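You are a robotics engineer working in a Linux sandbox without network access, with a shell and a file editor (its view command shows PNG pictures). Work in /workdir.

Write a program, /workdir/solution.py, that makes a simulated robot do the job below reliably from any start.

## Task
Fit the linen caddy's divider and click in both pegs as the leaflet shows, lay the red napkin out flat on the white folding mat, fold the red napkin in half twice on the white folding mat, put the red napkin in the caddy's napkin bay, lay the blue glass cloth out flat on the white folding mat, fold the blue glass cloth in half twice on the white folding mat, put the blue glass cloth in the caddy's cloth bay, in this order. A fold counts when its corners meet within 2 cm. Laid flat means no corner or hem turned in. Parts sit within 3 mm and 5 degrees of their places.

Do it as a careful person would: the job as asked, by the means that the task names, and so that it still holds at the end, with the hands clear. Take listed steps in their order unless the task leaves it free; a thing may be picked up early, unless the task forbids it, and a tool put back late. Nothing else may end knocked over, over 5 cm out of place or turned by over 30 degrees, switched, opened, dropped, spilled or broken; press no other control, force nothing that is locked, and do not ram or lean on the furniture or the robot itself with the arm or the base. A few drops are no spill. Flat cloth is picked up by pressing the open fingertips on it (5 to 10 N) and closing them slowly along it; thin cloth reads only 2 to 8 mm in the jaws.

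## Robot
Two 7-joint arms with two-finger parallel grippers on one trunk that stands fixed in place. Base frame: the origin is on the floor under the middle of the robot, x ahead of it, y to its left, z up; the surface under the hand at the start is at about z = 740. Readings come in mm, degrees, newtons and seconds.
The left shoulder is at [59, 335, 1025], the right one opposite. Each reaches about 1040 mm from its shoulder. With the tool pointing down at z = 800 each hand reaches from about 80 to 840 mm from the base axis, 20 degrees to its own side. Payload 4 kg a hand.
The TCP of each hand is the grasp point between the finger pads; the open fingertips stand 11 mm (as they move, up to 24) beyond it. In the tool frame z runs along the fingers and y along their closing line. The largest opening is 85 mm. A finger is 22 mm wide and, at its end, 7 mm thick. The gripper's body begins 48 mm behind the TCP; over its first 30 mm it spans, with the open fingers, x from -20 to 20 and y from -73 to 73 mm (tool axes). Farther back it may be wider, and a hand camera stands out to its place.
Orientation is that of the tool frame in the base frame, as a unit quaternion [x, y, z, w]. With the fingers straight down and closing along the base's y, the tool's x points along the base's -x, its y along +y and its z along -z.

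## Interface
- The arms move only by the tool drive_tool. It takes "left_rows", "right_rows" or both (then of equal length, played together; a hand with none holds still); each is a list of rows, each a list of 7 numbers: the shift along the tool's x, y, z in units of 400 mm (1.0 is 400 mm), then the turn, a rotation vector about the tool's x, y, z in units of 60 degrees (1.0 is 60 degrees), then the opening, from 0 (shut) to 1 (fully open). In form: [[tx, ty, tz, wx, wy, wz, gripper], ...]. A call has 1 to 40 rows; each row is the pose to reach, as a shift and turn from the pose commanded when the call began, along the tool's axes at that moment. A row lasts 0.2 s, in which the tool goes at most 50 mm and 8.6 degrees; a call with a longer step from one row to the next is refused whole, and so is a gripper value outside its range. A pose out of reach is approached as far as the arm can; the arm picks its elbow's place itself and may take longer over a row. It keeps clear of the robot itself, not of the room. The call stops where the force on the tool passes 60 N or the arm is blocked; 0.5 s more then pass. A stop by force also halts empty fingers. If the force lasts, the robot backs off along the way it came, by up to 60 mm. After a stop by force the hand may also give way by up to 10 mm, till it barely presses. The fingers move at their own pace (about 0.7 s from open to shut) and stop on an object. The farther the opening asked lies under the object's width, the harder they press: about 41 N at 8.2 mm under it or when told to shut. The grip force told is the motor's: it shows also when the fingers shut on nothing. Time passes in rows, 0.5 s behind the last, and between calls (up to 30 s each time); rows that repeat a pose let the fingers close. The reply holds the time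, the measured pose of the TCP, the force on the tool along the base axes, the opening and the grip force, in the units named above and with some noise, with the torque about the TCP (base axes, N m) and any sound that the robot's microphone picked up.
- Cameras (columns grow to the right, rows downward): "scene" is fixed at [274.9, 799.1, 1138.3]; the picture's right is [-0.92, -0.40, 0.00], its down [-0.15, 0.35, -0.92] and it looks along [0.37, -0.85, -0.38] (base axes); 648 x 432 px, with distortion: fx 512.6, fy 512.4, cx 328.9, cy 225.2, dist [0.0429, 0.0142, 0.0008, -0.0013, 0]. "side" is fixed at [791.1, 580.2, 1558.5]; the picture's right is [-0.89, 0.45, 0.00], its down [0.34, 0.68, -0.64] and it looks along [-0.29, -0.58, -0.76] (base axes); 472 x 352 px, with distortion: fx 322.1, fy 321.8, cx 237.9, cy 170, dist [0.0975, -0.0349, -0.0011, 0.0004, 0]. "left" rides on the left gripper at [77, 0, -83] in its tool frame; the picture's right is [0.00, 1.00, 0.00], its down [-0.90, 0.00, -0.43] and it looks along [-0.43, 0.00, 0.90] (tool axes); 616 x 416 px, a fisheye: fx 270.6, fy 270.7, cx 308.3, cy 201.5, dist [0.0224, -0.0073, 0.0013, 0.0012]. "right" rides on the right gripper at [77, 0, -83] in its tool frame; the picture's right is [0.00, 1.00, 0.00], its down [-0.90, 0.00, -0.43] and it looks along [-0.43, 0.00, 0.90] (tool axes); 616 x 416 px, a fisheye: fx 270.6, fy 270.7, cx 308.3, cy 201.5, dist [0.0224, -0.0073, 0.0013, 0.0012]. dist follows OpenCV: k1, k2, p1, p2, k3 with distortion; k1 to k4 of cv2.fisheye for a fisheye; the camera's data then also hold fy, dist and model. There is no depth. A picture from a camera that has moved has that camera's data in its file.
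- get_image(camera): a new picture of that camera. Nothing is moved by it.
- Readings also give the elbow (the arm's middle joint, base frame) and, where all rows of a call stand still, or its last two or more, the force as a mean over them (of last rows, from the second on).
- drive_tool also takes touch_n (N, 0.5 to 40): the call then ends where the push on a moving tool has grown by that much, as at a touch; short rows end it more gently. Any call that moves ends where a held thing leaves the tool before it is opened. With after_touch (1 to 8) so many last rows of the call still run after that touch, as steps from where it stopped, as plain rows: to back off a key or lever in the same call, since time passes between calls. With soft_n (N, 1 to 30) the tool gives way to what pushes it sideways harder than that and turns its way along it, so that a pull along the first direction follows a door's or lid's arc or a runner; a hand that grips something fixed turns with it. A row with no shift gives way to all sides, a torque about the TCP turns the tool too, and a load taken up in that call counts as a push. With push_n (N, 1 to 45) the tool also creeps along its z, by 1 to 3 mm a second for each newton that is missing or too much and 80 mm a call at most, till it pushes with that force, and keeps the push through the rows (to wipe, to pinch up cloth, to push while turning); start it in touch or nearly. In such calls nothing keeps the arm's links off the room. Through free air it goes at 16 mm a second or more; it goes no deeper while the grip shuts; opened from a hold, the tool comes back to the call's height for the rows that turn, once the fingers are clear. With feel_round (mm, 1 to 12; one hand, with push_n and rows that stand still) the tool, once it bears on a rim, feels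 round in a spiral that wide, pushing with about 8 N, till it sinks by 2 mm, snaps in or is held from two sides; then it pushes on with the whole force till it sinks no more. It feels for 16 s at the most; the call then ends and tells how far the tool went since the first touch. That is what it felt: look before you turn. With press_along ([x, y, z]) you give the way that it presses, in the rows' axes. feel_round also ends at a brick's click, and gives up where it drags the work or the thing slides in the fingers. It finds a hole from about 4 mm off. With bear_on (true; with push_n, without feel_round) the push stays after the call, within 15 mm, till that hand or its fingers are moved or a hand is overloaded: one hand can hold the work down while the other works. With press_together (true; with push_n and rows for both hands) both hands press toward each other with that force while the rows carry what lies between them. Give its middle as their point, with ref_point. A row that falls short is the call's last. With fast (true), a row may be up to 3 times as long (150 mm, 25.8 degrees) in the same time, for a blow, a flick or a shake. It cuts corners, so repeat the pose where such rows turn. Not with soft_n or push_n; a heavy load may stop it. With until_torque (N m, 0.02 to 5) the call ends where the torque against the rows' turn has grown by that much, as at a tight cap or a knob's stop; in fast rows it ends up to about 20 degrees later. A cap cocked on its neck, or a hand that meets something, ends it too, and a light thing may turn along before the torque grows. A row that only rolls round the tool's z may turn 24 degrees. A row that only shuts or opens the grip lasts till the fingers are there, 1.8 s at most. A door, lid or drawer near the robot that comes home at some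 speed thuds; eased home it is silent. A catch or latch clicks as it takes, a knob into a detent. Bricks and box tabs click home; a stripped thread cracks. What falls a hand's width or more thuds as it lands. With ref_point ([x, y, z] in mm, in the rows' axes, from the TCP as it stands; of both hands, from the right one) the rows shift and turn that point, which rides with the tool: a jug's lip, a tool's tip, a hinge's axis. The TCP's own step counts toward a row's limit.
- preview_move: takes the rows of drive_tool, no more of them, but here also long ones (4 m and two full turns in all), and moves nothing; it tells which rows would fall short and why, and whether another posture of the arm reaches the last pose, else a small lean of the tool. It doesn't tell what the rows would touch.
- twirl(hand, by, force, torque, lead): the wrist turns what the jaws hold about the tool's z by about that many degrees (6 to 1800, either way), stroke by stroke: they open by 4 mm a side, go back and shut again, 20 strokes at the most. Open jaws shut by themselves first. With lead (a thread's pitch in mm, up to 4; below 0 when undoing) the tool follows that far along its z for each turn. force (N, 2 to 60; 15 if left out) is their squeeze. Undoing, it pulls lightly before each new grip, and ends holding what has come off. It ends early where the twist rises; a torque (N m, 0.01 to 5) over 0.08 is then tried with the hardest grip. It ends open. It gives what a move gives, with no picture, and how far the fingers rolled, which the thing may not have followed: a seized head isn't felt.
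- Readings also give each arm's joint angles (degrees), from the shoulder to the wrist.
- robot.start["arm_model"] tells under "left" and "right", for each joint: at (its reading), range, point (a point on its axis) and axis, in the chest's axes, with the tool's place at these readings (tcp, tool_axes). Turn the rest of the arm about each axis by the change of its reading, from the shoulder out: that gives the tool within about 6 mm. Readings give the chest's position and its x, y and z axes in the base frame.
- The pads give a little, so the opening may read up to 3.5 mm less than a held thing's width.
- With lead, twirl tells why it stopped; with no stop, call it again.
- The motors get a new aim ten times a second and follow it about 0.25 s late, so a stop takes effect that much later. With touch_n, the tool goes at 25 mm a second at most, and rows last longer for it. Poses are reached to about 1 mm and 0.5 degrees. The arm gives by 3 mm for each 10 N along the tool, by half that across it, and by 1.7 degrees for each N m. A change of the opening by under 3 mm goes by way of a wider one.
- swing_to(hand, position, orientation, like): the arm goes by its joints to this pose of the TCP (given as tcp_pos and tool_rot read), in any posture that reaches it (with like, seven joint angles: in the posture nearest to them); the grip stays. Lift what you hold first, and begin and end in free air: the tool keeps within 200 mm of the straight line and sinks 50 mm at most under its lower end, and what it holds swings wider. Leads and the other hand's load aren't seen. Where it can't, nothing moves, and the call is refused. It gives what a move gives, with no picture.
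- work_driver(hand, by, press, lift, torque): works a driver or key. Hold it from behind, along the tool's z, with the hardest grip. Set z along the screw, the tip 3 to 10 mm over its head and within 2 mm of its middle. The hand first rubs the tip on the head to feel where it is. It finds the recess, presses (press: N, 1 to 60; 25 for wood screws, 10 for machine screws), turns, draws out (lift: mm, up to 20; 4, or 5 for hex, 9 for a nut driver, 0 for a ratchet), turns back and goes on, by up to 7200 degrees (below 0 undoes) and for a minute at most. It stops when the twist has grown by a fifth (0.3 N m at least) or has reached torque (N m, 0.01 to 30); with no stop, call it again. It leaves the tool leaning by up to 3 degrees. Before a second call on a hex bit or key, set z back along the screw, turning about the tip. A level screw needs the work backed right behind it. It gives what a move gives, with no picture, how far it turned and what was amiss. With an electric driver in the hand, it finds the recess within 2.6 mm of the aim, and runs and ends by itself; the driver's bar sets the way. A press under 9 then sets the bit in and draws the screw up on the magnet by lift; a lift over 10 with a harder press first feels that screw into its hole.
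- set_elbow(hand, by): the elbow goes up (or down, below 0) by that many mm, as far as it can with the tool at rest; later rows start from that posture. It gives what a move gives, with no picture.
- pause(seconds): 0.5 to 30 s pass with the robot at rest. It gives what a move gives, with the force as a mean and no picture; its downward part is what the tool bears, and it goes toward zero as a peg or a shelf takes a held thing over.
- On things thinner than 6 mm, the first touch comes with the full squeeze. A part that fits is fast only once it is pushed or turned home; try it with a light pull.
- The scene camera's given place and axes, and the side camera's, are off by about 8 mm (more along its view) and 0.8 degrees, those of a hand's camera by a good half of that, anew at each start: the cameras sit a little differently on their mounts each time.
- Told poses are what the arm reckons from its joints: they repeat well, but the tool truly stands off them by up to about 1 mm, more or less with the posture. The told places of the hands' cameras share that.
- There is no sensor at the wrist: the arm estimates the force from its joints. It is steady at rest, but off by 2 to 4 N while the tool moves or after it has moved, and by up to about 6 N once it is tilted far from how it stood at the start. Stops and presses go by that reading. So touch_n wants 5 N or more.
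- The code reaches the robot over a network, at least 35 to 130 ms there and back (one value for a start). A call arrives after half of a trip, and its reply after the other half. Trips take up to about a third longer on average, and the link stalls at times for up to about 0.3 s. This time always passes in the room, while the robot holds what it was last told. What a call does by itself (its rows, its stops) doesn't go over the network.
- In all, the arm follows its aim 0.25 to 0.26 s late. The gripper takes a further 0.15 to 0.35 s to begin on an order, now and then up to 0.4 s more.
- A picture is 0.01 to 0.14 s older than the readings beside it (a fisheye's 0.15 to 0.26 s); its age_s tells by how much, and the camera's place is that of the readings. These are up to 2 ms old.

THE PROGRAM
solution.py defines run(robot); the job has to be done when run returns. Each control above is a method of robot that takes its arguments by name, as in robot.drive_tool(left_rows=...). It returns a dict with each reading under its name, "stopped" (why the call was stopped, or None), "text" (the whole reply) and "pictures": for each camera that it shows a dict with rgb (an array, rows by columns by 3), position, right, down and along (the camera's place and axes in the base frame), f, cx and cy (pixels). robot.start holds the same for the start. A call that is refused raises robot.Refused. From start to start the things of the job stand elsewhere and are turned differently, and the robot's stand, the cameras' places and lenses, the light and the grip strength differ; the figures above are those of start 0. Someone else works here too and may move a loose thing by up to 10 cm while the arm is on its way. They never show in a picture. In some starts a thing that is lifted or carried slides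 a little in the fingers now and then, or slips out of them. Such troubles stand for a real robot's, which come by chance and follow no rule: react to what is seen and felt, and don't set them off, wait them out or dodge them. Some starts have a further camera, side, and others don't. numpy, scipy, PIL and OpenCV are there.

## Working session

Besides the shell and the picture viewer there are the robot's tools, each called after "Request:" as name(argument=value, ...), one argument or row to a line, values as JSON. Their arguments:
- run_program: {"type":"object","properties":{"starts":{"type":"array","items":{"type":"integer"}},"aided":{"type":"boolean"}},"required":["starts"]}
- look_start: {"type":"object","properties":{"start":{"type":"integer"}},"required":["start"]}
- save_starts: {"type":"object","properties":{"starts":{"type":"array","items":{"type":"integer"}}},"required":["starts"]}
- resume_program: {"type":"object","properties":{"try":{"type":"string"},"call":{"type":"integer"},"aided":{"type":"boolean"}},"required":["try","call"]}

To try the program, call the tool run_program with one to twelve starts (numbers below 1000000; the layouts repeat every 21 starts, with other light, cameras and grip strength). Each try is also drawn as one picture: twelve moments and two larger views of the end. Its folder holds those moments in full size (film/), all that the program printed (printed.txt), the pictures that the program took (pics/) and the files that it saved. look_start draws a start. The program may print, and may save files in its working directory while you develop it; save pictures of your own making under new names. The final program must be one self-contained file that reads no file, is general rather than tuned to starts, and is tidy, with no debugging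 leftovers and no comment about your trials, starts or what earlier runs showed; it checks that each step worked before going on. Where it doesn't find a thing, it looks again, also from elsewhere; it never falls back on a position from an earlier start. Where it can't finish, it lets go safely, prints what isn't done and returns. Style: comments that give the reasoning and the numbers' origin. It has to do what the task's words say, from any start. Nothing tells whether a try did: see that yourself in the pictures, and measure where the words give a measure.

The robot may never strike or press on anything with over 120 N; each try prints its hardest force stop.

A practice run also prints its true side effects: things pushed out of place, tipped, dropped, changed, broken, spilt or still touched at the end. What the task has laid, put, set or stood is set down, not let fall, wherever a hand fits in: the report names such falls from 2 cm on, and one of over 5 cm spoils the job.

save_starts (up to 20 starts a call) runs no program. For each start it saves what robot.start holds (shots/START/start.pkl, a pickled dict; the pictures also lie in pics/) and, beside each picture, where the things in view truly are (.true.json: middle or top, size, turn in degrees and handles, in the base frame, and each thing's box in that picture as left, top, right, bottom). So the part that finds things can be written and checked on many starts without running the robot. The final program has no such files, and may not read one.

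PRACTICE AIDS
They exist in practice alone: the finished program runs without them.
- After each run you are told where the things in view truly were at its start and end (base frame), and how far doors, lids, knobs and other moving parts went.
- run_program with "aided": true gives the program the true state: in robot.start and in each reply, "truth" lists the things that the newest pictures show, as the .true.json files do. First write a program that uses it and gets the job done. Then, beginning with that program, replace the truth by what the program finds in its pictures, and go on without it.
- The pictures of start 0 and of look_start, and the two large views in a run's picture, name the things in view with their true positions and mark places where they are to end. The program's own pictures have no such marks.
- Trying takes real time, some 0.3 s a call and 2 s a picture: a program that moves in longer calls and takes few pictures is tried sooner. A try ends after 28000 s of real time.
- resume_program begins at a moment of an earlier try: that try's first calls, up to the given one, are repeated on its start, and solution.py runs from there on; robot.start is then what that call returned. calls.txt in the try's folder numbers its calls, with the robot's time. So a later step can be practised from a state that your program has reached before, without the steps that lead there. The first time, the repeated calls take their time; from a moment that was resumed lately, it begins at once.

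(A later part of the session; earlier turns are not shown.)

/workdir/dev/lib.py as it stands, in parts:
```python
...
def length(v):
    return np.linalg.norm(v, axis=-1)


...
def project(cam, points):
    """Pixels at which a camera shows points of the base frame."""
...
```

```bash
cd /workdir && for s in 1788 1887 2001 1910 1914 1994; do echo "=== $s"; sed -n '/CHECKPOINT flat/,$p' runs/069_start$s/log.txt | grep -v -e '   q ' -e CHECKPOINT -e 'TRUTH' -e 'LOOK' -e elbow -e unsettled -e share -e room| cut -c1-170; done
```

```text
=== 1788
  FLAT t295 [[-152, 124, 6], [-148, -150, 6], [161, -144, 3], [134, 116, 1]] top 11 d [274, 309, 261, 286, 412, 387] open 0.98
  fold options [(6.0, 'lr'), (5.0, 'rl')] -90
 MOVE fold [40, 40] [('c3', 3, 0, 'z1'), ('c0', 0, -22, 'z6')]
  pinched [('r', 'W40', 'lean0', 2.8), ('l', 'W40', 'lean-3', 2.8)]  r:c3[-3, -6, -7] l:c0[-24, -4, -1]
  over pitch [-3, -3] lean [0, -4]  r:c3[-2, -7, -4] r:c2[28, 18, -6] l:c0[-24, -3, -1] l:c1[-17, 20, -9]
  laid t332 [[-151, -166, 12], [-146, -149, 3], [166, -139, 1], [135, -113, 9]] top 24 d [19, 312, 41, 290, 318, 283] open 0.48
ONCE t=337 sides [133, 308, 111, 307] l(ahead 18 in -5 z 12/3) r(ahead -19 in 43 z 9/1) top 18
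   felt  | l 0.8 F8 | r 0.6 F5
   felt  | l 2.1 F6 [7, -6] | r 0.4 F7 [-1, -39]
   felt  | l 2.8 F7 [16, -7] | r 3.3 F6 [-3, -7]
   felt  | l 2.7 F7 [12, 7] | r 1.8 F6 [6, -43]
   felt  | r 2.5 F6 [13, -36]
  layers 2 over [14. -0.] short [2.5 2.5]
  layers 2 over [3. 5.] short [2.5 9.5]
  smoothed -12 [('l', 'lean0', 'z0.8', 70.8, [1.0, 5.0, 9.0])] 
   nudged [[-9, 0]] -> [[0, 0, 0], [0, 0, 0], [0, 0, 0], [-6, -2, 0]]
ONCE t=388 sides [136, 317, 150, 307] l(ahead 25 in -9 z 4/3) r(ahead -9 in 56 z 16/1) top 16
   felt  | l 0.6 F7 | r 0.2 F6
   felt  | l 2.0 F6 [9, -15] | r 0.6 F5 [-3, -47]
   felt  | l 2.4 F7 [7, -16] | r 3.1 F7 [-4, -10]
   felt  | l 2.6 F6 [16, -9] | r 1.8 F6 [6, -46]
   felt  | l 2.2 F6 [9, 1] | r 2.4 F5 [13, -40]
   felt  | l 2.5 F7 [16, 8]
  layers 2 over [23.  5.] short [9.5 9.5]
  layers 2 over [5. 5.] short [2.5 9.5]
   nudged [[9, 10], [-9, 0]] -> [[4, 6, -3], [2, 2, 0], [0, 0, 0], [-4, 0, 0]]
ONCE t=439 sides [126, 314, 109, 304] l(ahead 21 in -6 z 1/3) r(ahead -8 in 58 z 16/1) top 16
   felt  | l 1.0 F7 | r 0.3 F5
   felt  | l 2.3 F5 [9, -11] | r 2.1 F6 [-5, -24]
   felt  | l 2.4 F7 [8, -12] | r 2.9 F7 [-6, -8]
   felt  | l 3.0 F7 [16, -5] | r 2.8 F6 [24, -34]
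   felt  | l 2.9 F7 [11, 4]
  layers 2 over [18.  1.] short [9.5 2.5]
  layers 2 over [  6. -12.] short [2.5 2.5]
  smoothed -12 [('r', 'lean0', 'z-0.6', 72.5, [-4.0, 1.0, 11.0])] 
   nudged [[0, 9]] -> [[-3, 7, 1], [0, 0, -1], [0, 0, 0], [0, 0, 0]]
ONCE t=493 sides [122, 319, 152, 305] l(ahead 16 in -10 z 3/2) r(ahead 25 in 35 z 25/1) top 25
   felt  | l 0.8 F5 | r 0.3 F7
SETBACK dev cap
=== 1887
  FLAT t236 [[152, -163, 15], [156, 104, 1], [-148, 120, 7], [-152, -158, 1]] top 15 d [267, 304, 278, 304, 412, 404] open 1.0
  fold options [(15.0, 'lr'), (3.0, 'rl')] -90
 MOVE fold [40, 40] [('c1', 10, 17, 'z1'), ('c2', 0, -22, 'z7')]
  pinched [('r', 'W40', 'lean0', 8.4), ('l', 'W40', 'lean0', 2.4)]  r:c1[11, 0, 6] l:c2[-24, -4, 2]
  over pitch [-3, -3] lean [0, 0]  r:c1[12, -1, 6] r:c0[28, 25, -2] l:c2[-24, -3, 2] l:c3[-16, 24, -7]
  laid t271 [[162, -156, 1], [141, -145, 13], [-153, -152, 13], [-147, -158, 2]] top 16 d [26, 294, 13, 309, 315, 288] open 0.51
ONCE t=277 sides [137, 310, 127, 307] l(ahead -6 in -6 z 13/2) r(ahead -11 in 21 z 13/1) top 16
   felt  | l 0.0 F6 | r 0.4 F5
   felt  | l 1.1 F7 [2, 1] | r 1.6 F6 [5, -10]
   felt  | l 1.5 F6 [3, 8] | r 2.4 F6 [4, -6]
   felt  | l 2.2 F6 [11, 15] | r 1.7 F6 [9, -12]
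   felt  | l 2.0 F6 [6, 0] | r 2.8 F6 [16, -5]
  layers 2 over [2. 3.] short [9.5 2.5]
  layers 2 over [-4.  5.] short [2.5 9.5]
   nudged [[0, -9], [-9, 0]] -> [[0, 0, 0], [-3, -1, 0], [0, 0, 0], [0, 0, 0]]
ONCE t=320 sides [139, 315, 134, 305] l(ahead -5 in -6 z 14/2) r(ahead -6 in 25 z 12/1) top 15
   felt  | l -0.3 F6 | r 0.7 F6
   felt  | l 1.8 F5 [4, 0] | r 0.5 F6 [0, -14]
   felt  | r 2.1 F6 [-1, -6]
   felt  | r 2.9 F6 [5, 0]
   felt  | r 1.9 F6 [9, -15]
   felt  | r 2.8 F6 [16, -8]
  layers 2 over [2. 4.] short None
  layers 2 over [2. 5.] short [9.5 9.5]
   nudged [[-10, -9]] -> [[0, 0, 0], [-4, -7, -1], [0, 0, 0], [0, 0, 0]]
ONCE t=364 sides [138, 316, 139, 301] l(ahead -4 in -6 z 10/2) r(ahead 2 in 29 z 10/1) top 15
   felt  | l -0.3 F6 | r 0.5 F5
   felt  | l 1.5 F6 [2, 1] | r 0.4 F7 [-5, -18]
   felt  | l 2.1 F7 [2, 8] | r 1.9 F7 [-6, -4]
   felt  | l 2.0 F7 [9, 0] | r 2.8 F6 [0, 2]
   felt  | r 2.1 F6 [9, -19]
   felt  | r 2.1 F6 [16, -11]
   felt  | r 2.7 F4 [23, -4]
  layers 2 over [2. 3.] short [2.5 2.5]
  layers 2 over [8. 5.] short [ 9.5 16.5]
  smoothed -12 [('l', 'lean0', 'z-0.2', 71.0, [6.0, 2.0, 7.0])] 
   nudged [[17, 9]] -> [[0, 0, 0], [17, 10, 0], [12, -15, -1], [0, 0, -1]]
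ONCE t=429 sides [312, 137, 307, 129] l(ahead 12 in 1 z 8/1) r(ahead -8 in 12 z 10/1) top 16
   felt  | l -0.1 F7 | r 0.6 F8
   felt  | l 1.3 F6 [8, -2] | r 1.8 F6 [2, -2]
   felt  | l 1.2 F7 [10, -3] | r 1.8 F6 [1, -6]
   felt  | l 1.4 F5 [17, 3] | r 2.6 F7 [8, 0]
   felt  | l 2.4 F6 [24, 10] | r 2.6 F6 [8, -3]
   felt  | l 2.0 F7 [7, 8]
  layers 2 over [14. -4.] short [16.5  2.5]
  layers 2 over [-1.  6.] short [9.5 2.5]
  fold options [(80.0, 'rl')] 180
 MOVE fold [41, 42] [('c1', 10, 18, 'z10'), ('c1', 13, 102, 'z10')]
  pinched [('r', 'W41', 'lean0', 3.1), ('l', 'W42', 'lean-16', 2.4)]  r:c1[15, -5, 13] r:c0[20, -1, -5] l:c1[-94, 1, -17]
  left behind? 0.00 of 54  r:c1[15, -5, 13] r:c0[20, -2, -5] l:c1[-95, 5, -28]
  over pitch [-3, -3] lean [0, -16]  r:c1[14, -6, 13] r:c0[21, -3, -6] r:c3[16, 19, -13] r:c2[39, 12, -8] l:c1[-100, 9, -16]
  laid t496 [[-156, -158, 14], [-179, -159, 8], [-138, -180, 5], [-147, -158, 1]] top 49 d [23, 46, 24, 15, 29, 32] open 0.28
TWICE t=501 sides [161, 144, 165, 150] SPREAD xy 49 3d 49 L2-4 [[-9, 22], [35, 0], [10, 1]] z [1, 5, 3, 14] top 23
SETBACK dev cap
=== 2001
  FLAT t208 [[-136, 153, 6], [139, 146, 14], [140, -155, 8], [-135, -154, 4]] top 14 d [275, 301, 275, 307, 413, 406] open 1.0
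  fold options [(3.0, 'rl')] -180
 MOVE fold [40, 40] [('c2', 0, 17, 'z8'), ('c1', 2, -16, 'z14')]
  pinched [('r', 'W40', 'lean0', 2.4), ('l', 'W40', 'lean0', 2.4)]  r:c2[-14, 1, 10] l:c1[-3, 1, 22]
  over pitch [-3, -3] lean [0, 0]  r:c2[-14, 1, 11] r:c3[-22, -15, -5] l:c1[-4, 1, 22] l:c0[-25, 20, 1]
  laid t246 [[-133, 154, 4], [-137, 142, 3], [-140, -150, 13], [-131, -155, 3]] top 16 d [12, 292, 14, 309, 304, 297] open 0.52
ONCE t=252 sides [303, 124, 312, 129] l(ahead 4 in 12 z 3/4) r(ahead 9 in 5 z 13/3) top 16
   felt  | l 0.3 F6 | r 0.1 F7
   felt  | l 2.3 F6 [6, 0] | r 1.8 F6 [2, 6]
   felt  | r 2.2 F6 [17, 5]
   felt  | r 2.3 F7 [3, 6]
  layers 2 over [-1.  0.] short [2.5 2.5]
  layers 2 over [-1.  1.] short None
  smoothed -12 [('l', 'lean0', 'z0.4', 71.2, [1.0, -0.0, 8.0])] 
ONCE t=290 sides [304, 128, 311, 130] l(ahead 4 in 11 z 3/4) r(ahead 15 in -1 z 6/2) top 17
   felt  | l 0.8 F6 | r 0.1 F8
   felt  | l 2.0 F6 [6, 0] | r 1.7 F7 [6, -2]
   felt  | l 1.9 F6 [5, 7] | r 1.5 F7 [11, -3]
   felt  | l 3.1 F6 [12, 16] | r 2.3 F6 [19, 3]
   felt  | l 2.2 F7 [9, 2] | r 2.3 F6 [4, 4]
   felt  | l 2.3 F7 [16, 9]
   felt  | l 2.9 F5 [23, 16]
  layers 2 over [7. 2.] short [9.5 2.5]
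  layers 2 over [-1.  1.] short [ 9.5 16.5]
   nudged [[-10, 16], [9, 0]] -> [[0, 0, 0], [-2, 5, 17], [6, 1, 3], [0, 1, 1]]
ONCE t=331 sides [129, 311, 139, 310] l(ahead 3 in 1 z 4/3) r(ahead 18 in 4 z 5/3) top 17
   felt  | l 0.3 F6 | r 0.1 F6
   felt  | l 2.1 F6 [5, 4] | r 1.7 F6 [2, -6]
   felt  | l 2.8 F7 [6, 8] | r 1.6 F6 [10, -7]
   felt  | l 2.1 F6 [4, 7] | r 1.9 F5 [18, 0]
   felt  | l 2.6 F6 [11, 14] | r 2.0 F7 [26, 6]
   felt  | r 1.3 F6 [1, 5]
   felt  | r 2.3 F7 [7, 12]
  layers 2 over [12. -0.] short [16.5  9.5]
  layers 2 over [-2.  6.] short [2.5 9.5]
   nudged [[0, -9], [17, -9]] -> [[-1, 0, -1], [-1, -8, -2], [17, -10, 3], [0, -1, -1]]
ONCE t=376 sides [129, 309, 133, 308] l(ahead 4 in 7 z 2/2) r(ahead 3 in -5 z 8/2) top 19
   felt  | l 0.5 F7 | r 0.2 F5
   felt  | l 2.2 F6 [5, 3] | r 1.7 F7 [7, 2]
   felt  | l 2.3 F7 [4, 8] | r 2.2 F6 [11, 7]
   felt  | l 2.4 F7 [11, 15] | r 1.8 F7 [6, 1]
   felt  | l 2.2 F6 [9, 3] | r 2.4 F6 [13, 8]
   felt  | l 2.6 F5 [16, 10]
  layers 2 over [-3.  5.] short [2.5 9.5]
  layers 2 over [0. 1.] short [9.5 9.5]
  fold options [(85.0, 'lr'), (62.0, 'rl')] -90
 MOVE fold [41, 42] [('c0', -2, -27, 'z2'), ('c0', 3, -111, 'z2')]
  pinched [('r', 'W41', 'lean-15', 3.6), ('l', 'W42', 'lean-3', 8.8)]  r:c0[17, 3, 9] r:c1[27, -2, 13] l:c0[-98, 3, -5]
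  left behind? 0.00 of 54  r:c0[29, -3, 0] r:c1[26, -4, 12] l:c0[-110, 6, -18]
  over pitch [-7, -3] lean [-24, -4]  r:c1[27, -5, 12] r:c0[30, 5, 5] r:c3[35, -11, -2] l:c0[-112, -12, -10]
  laid t434 [[-130, -162, 31], [-124, -157, 59], [-148, -147, 4], [-129, -154, 3]] top 61 d [29, 60, 20, 29, 35, 56] open 0.26
TWICE t=443 sides [143, 190, 159, 185] SPREAD xy 70 3d 75 L2-4 [[-7, 19], [46, -26], [43, -11]] z [3, 4, 31, 7] top 31
   felt  | r -0.0 F6
   felt  | r -0.3 F6 []
   felt  | r -0.4 F5 [-12]
   felt  | r -0.1 F5 []
   felt  | r 0.1 F6 []
   felt  | r 0.1 F5 []
   felt  | r 0.2 F7 []
   felt  | r 1.9 F6 []
SETBACK a layer lies far from its corner
=== 1910
  FLAT t222 [[-139, 133, 11], [157, 131, 1], [158, -155, 1], [-137, -157, 1]] top 11 d [296, 286, 295, 290, 413, 411] open 0.98
  fold options [(67.0, 'lr')] 0
 MOVE fold [40, 40] [('c0', 0, 17, 'z11'), ('c3', 0, -19, 'z1')]
  pinched [('l', 'W40', 'lean3', 0.0), ('r', 'W40', 'lean-12', 2.0)]  l:c0[-14, 15, 2] r:c3[-2, -14, -12]
  pinched [('l', 'W49', 'lean4', 0.0)]  l:c0[-15, 14, -2]
  pinched [('l', 'W58', 'lean3', 1.5)]  l:c0[-17, 0, -7]
  over pitch [-43, -3] lean [-3, -12]  l:c0[-17, 1, -7] l:c1[-18, -7, -25] r:c3[-5, -16, -3] r:c2[-13, 27, -12]
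  laid t271 [[169, 127, 8], [157, 132, 1], [157, -156, 1], [126, -137, 21]] top 21 d [14, 288, 41, 267, 283, 271] open 0.48
ONCE t=275 sides [297, 139, 295, 146] l(ahead 12 in 5 z 8/1) r(ahead -31 in 19 z 21/1) top 21
   felt  | l 0.6 F6 | r 0.8 F6
   felt  | l 4.3 F5 [2, -7] | r 1.8 F6 [1, -21]
   felt  | r 2.0 F6 [8, -13]
   felt  | r 2.7 F6 [15, -16]
   felt  | r 2.3 F6 [0, -19]
   felt  | r 2.9 F6 [7, -13]
  layers 2 over [1. 2.] short [9.5 9.5]
  layers 2 over [14.  3.] short None
   nudged [[9, -10]] -> [[6, 0, -2], [0, 0, 0], [0, 0, 0], [6, -2, -9]]
ONCE t=320 sides [296, 146, 303, 152] l(ahead 19 in 4 z 5/1) r(ahead -27 in 21 z 7/1) top 16
   felt  | l 0.5 F7 | r 0.9 F6
   felt  | l 5.9 F5 [4, -12] | r 1.0 F5 [-3, -24]
   felt  | r 2.4 F6 [7, -18]
   felt  | r 2.8 F6 [14, -12]
   felt  | r 2.1 F6 [-4, -24]
   felt  | r 2.8 F6 [2, -18]
  layers 2 over [3. 7.] short [9.5 9.5]
  layers 2 over [20.  3.] short None
   nudged [[10, 9]] -> [[0, 1, -1], [0, 0, 0], [0, 0, 0], [9, 9, 1]]
ONCE t=364 sides [296, 149, 289, 151] l(ahead 19 in 4 z 3/1) r(ahead -18 in 31 z 10/1) top 16
   felt  | l 0.6 F7 | r 0.6 F6
   felt  | l 4.1 F6 [4, -13] | r 1.8 F6 [2, -24]
   felt  | r 2.6 F6 [1, -17]
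   felt  | r 2.4 F6 [4, -23]
   felt  | r 2.8 F5 [11, -17]
  layers 2 over [ 8. -2.] short [2.5 9.5]
  layers 2 over [20.  3.] short None
   nudged [[0, -9]] -> [[0, 0, 0], [0, 0, 0], [0, 0, 0], [-1, -5, -3]]
ONCE t=406 sides [296, 151, 296, 152] l(ahead 19 in 4 z 3/1) r(ahead -20 in 25 z 7/1) top 16
   felt  | l 0.3 F7 | r 1.0 F7
   felt  | l 3.2 F8 [4, -13] | r 0.7 F6 [0, -24]
   felt  | r 2.5 F6 [1, -17]
   felt  | r 2.8 F5 [8, -10]
   felt  | r 2.9 F6 [15, -4]
   felt  | r 2.4 F5 [-1, -24]
   felt  | r 2.6 F5 [5, -18]
   felt  | r 2.6 F6 [12, -11]
   felt  | r 2.7 F7 [20, -4]
   felt  | r 2.5 F6 [30, 5]
   felt  | r 2.1 F6 [42, 17]
SETBACK a layer lies far from its corner
=== 1914
  FLAT t263 [[-154, 115, 1], [-155, -159, 1], [151, -154, 9], [154, 115, 8]] top 9 d [274, 306, 269, 308, 406, 413] open 0.99
  fold options [(8.0, 'rl')] 180
 MOVE fold [40, 40] [('c2', 1, 16, 'z9'), ('c3', 4, -20, 'z8')]
  pinched [('r', 'W40', 'lean0', 1.9), ('l', 'W40', 'lean0', 2.4)]  r:c2[17, 0, 0] l:c3[-8, 1, 13]
  over pitch [-8, -3] lean [0, 0]  r:c2[18, 0, 0] r:c1[21, 22, -9] l:c3[-8, 1, 13] l:c0[-23, 22, -8]
  laid t295 [[-151, 117, 1], [-154, -159, 1], [-155, -157, 13], [-167, 101, 9]] top 15 d [276, 12, 258, 24, 274, 260] open 0.52
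ONCE t=300 sides [276, 145, 280, 152] l(ahead 16 in 16 z 9/1) r(ahead 1 in 2 z 13/1) top 15
   felt  | l 0.3 F5 | r 0.2 F6
   felt  | l 0.4 F6 [-5, -5] | r 2.2 F5 [7, 5]
   felt  | l 1.9 F6 [-6, 9]
   felt  | l 2.1 F7 [0, 18]
   felt  | l 2.3 F7 [7, 25]
   felt  | l 1.6 F6 [9, -5]
   felt  | l 2.4 F7 [16, 2]
  layers 2 over [2. 2.] short None
  layers 2 over [13.  1.] short [16.5  9.5]
   nudged [[17, 9]] -> [[0, 0, 0], [0, 0, 0], [-2, 3, 0], [13, 11, 5]]
ONCE t=344 sides [279, 151, 278, 142] l(ahead 4 in 4 z 6/1) r(ahead 7 in 5 z 11/1) top 15
   felt  | l 0.4 F6 | r 1.5 F6
   felt  | l 2.1 F7 [6, 3] | r 2.1 F7 [2, 5]
   felt  | l 2.4 F6 [5, 10] | r 1.4 F7 [1, 12]
   felt  | l 1.9 F6 [5, 5] | r 2.1 F6 [8, 21]
   felt  | l 2.5 F6 [12, 12] | r 1.9 F6 [15, 28]
   felt  | r 2.2 F7 [23, 35]
   felt  | r 1.9 F6 [33, 45]
   felt  | r 1.9 F6 [45, 57]
SETBACK a layer lies far from its corner
=== 1994
  FLAT t282 [[154, 138, 2], [153, -153, 1], [-134, -159, 1], [-140, 139, 1]] top 10 d [291, 287, 298, 294, 413, 413] open 0.98
  fold options [(63.0, 'lr'), (1.0, 'rl')] -90
SHORT [('left hand out of reach, approached as far as the arm can', 'row 16 (row 16: the arm would meet the other arm; short by 20.0 mm and 1.0 degrees)')] {'r': [39, 59,
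travel: a pose is out of reach
 MOVE fold [40, 40] [('c0', 0, 20, 'z2'), ('c3', -1, -20, 'z1')]
  pinched [('r', 'W40', 'lean0', 1.5), ('l', 'W40', 'lean0', 2.0)]  r:c0[14, 0, -1] l:c3[-19, -5, 3]
  over pitch [-3, -3] lean [0, 0]  r:c0[14, 0, -1] r:c1[17, 18, -8] l:c3[-19, -5, 2] l:c2[-20, 27, -7]
  laid t321 [[156, -155, 9], [155, -147, 1], [-137, -159, 1], [-121, -162, 17]] top 17 d [11, 292, 22, 277, 293, 276] open 0.5
ONCE t=326 sides [293, 137, 288, 136] l(ahead 3 in 16 z 17/1) r(ahead 8 in -1 z 9/1) top 17
SHORT [('left hand out of reach, approached as far as the arm can', 'row 22 (row 22: the arm would meet the other arm; short by 32.0 mm and 0.0 degrees)')] {'l': [70, 59,
travel: a pose is out of reach
   felt  | l 0.4 F5 | r 0.2 F4
   felt  | l 1.2 F6 [7, -7] | r 5.0 F2 [7, 0]
   felt  | l 2.3 F6 [6, 15]
   felt  | l 1.6 F6 [8, -9]
   felt  | l 1.9 F7 [15, -1]
   felt  | l 1.7 F6 [22, 5]
   felt  | l 2.0 F7 [30, 9]
   felt  | l 1.8 F6 [40, 15]
   felt  | l 1.7 F7 [52, 27]
SETBACK a layer lies far from its corner
```

```bash
cd /workdir; for f in dev/e4[0-9].py dev/e5[0-6].py; do echo "$f $(stat -c %y $f | cut -c12-16) $(grep -o '^def [a-z_0-9]*' $f | cut -c5- | tr '\n' ' ')"; done; for r in $(ls runs | cut -c1-3 | sort -u | tail -36); do echo "$r n=$(ls -d runs/${r}_* | wc -l) $(cat runs/${r}_*/log.txt 2>/dev/null | grep -o 'TWICE.*SPREAD xy [0-9]*' | grep -o '[0-9]*$' | tr '\n' ' ')"; done; find runs -name 'close_*.pkl' | head
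```

```text
dev/e40.py 02:33 setup run 
dev/e41.py 03:05 setup run 
dev/e42.py 03:27 tuck cs snap hang_course let_go run 
dev/e43.py 03:39 tuck cs snap hang_course let_go held run 
dev/e44.py 03:43 tuck cs snap hang_course let_go held run 
dev/e45.py 03:47 tuck cs snap hang_course let_go held try_tuck run 
dev/e46.py 04:09 tuck hang_path hang_course let_go fold_once run 
dev/e47.py 04:14 tuck hang_path hang_course let_go fold_once fold_twice run 
dev/e48.py 04:31 tuck hang_path hang_course let_go fold_once fold_twice run 
dev/e49.py 04:51 tuck let_go held unshear u_fold stow rest_of run 
dev/e50.py 04:56 tuck let_go held unshear u_fold stow rest_of setup run 
dev/e51.py 05:26 feel nudge run 
dev/e52.py 05:31 delta pat nudge page_turn run 
dev/e53.py 05:43 run 
dev/e54.py 05:53 fold2_options run 
dev/e55.py 06:02 run 
dev/e56.py 06:08 scoop_pose run 
034 n=12 179 
035 n=12 30 34 98 
036 n=1 
037 n=1 
038 n=1 
039 n=1 
040 n=1 
041 n=1 
042 n=1 
043 n=1 
044 n=1 17 
045 n=12 52 69 
046 n=1 
047 n=1 
048 n=12 38 187 94 
049 n=12 54 60 29 17 24 53 197 197 25 24 23 19 230 228 33 59 25 28 207 207 29 28 
050 n=12 155 167 36 37 30 152 46 201 29 
051 n=1 
052 n=1 
053 n=1 
054 n=1 
055 n=1 
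056 n=1 
057 n=1 
058 n=1 
059 n=1 
060 n=1 
061 n=1 
062 n=12 
063 n=1 
064 n=1 
065 n=1 
066 n=1 
067 n=1 
068 n=1 
069 n=12 49 70 
runs/048_start1000/close_once.pkl
runs/048_start1000/close_twice.pkl
runs/050_start1262/close_once1.pkl
runs/050_start1262/close_twice.pkl
runs/050_start1262/close_once0.pkl
runs/050_start1441/close_once1.pkl
runs/050_start1441/close_twice.pkl
runs/050_start1441/close_once0.pkl
runs/050_start1476/close_once1.pkl
runs/050_start1476/close_twice.pkl
```

```bash
cd /workdir && find runs -name 'close_*.pkl' | wc -l; cat > dev/t16.py <<'E'
import sys,pickle,glob; sys.path.insert(0,'dev')
from lib import *
fs=sorted(glob.glob('runs/*/close_twice.pkl'))[:8]; ims=[]
for f in fs:
    d=pickle.load(open(f,'rb')); cam=d['cam']; c=d['corners'].mean(0); px=project(cam,c).astype(int)
    im=cv2.getRectSubPix(np.ascontiguousarray(cam['rgb'][...,::-1]),(120,120),tuple(px.astype(float))); im=cv2.resize(im,None,fx=3.3,fy=3.3,interpolation=cv2.INTER_CUBIC)
    for k,p in enumerate(project(cam,d['corners'])): cv2.circle(im,tuple(((p-px+60)*3.3).astype(int)),2,(0,255,255),-1)
    ims.append(im)
while len(ims)%4: ims.append(ims[0]*0)
cv2.imwrite('view/a.png',np.vstack([np.hstack(ims[k:k+4]) for k in range(0,len(ims),4)]))
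E
python3 dev/t16.py
```

```text
34
```

View /workdir/view/a.png

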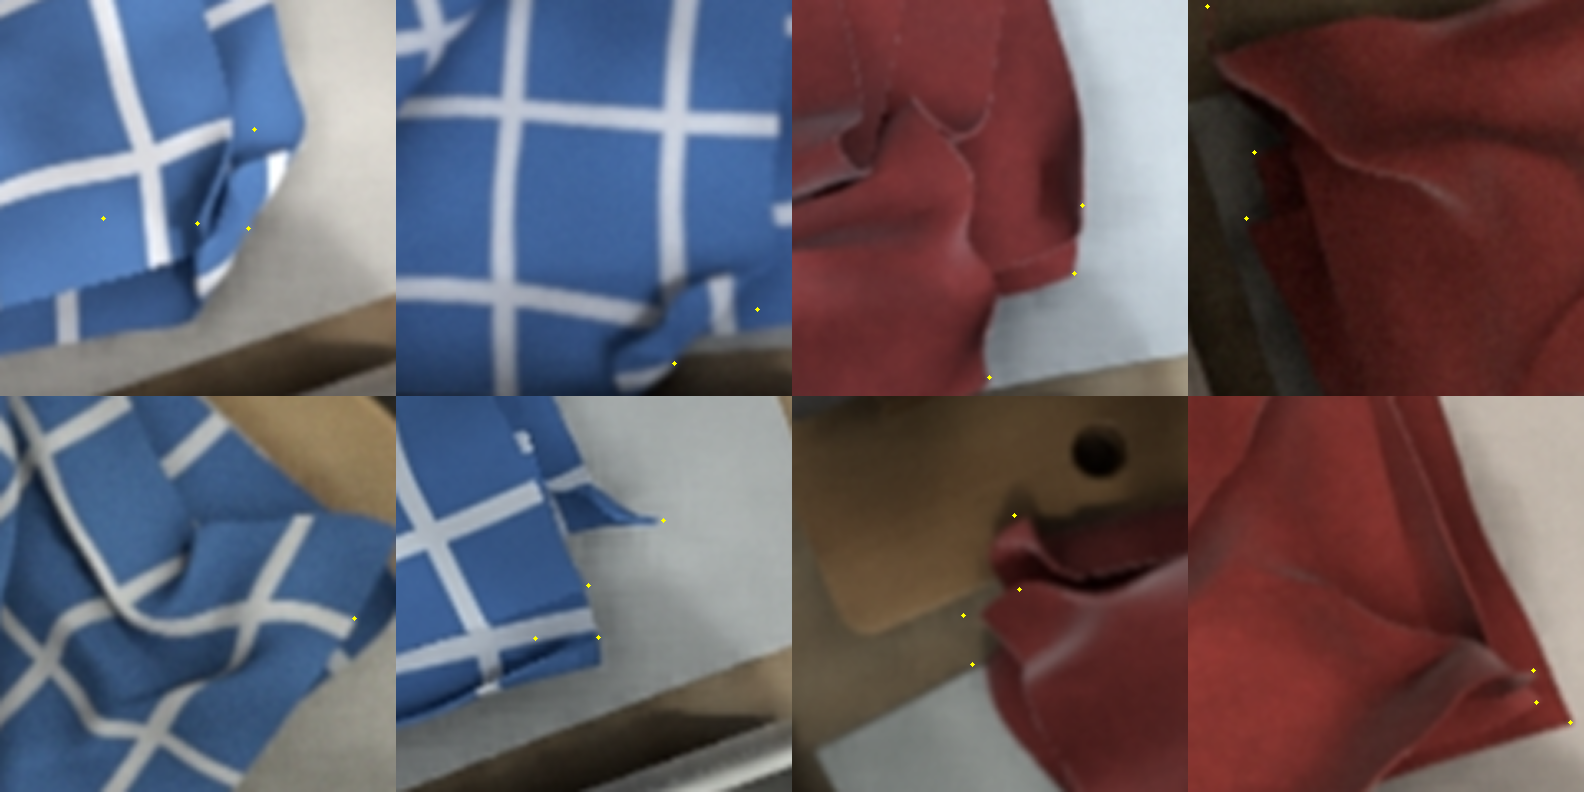

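```bash
cd /workdir && cat > dev/t16.py <<'E'
import sys,pickle,glob; sys.path.insert(0,'dev')
from lib import *
import lib
fs=sorted(glob.glob('runs/*/close_once*.pkl')); ims=[]
for f in fs:
    d=pickle.load(open(f,'rb')); cam=d['cam']
    if d['colour']!=sys.argv[1]: continue
    C=d['corners']; c=C[length(C-d['point']).argsort()[:2]].mean(0); px=project(cam,c).astype(int)
    im=cv2.getRectSubPix(np.ascontiguousarray(cam['rgb'][...,::-1]),(120,120),tuple(px.astype(float))); im=cv2.resize(im,None,fx=3.3,fy=3.3,interpolation=cv2.INTER_CUBIC)
    im=np.clip(im.astype(float)*1.5,0,255).astype(np.uint8)
    for k,p in enumerate(project(cam,C)): cv2.circle(im,tuple(((p-px+60)*3.3).astype(int)),2,(0,255,255),-1); cv2.putText(im,'%d'%(C[k][2]-742),tuple(((p-px+62)*3.3).astype(int)),0,0.5,(0,255,0),1)
    ims.append(im)
ims=ims[:12]
while len(ims)%4: ims.append(ims[0]*0)
cv2.imwrite('view/a.png',np.vstack([np.hstack(ims[k:k+4]) for k in range(0,len(ims),4)]))
E
python3 dev/t16.py red
```

```text
(no output)
```

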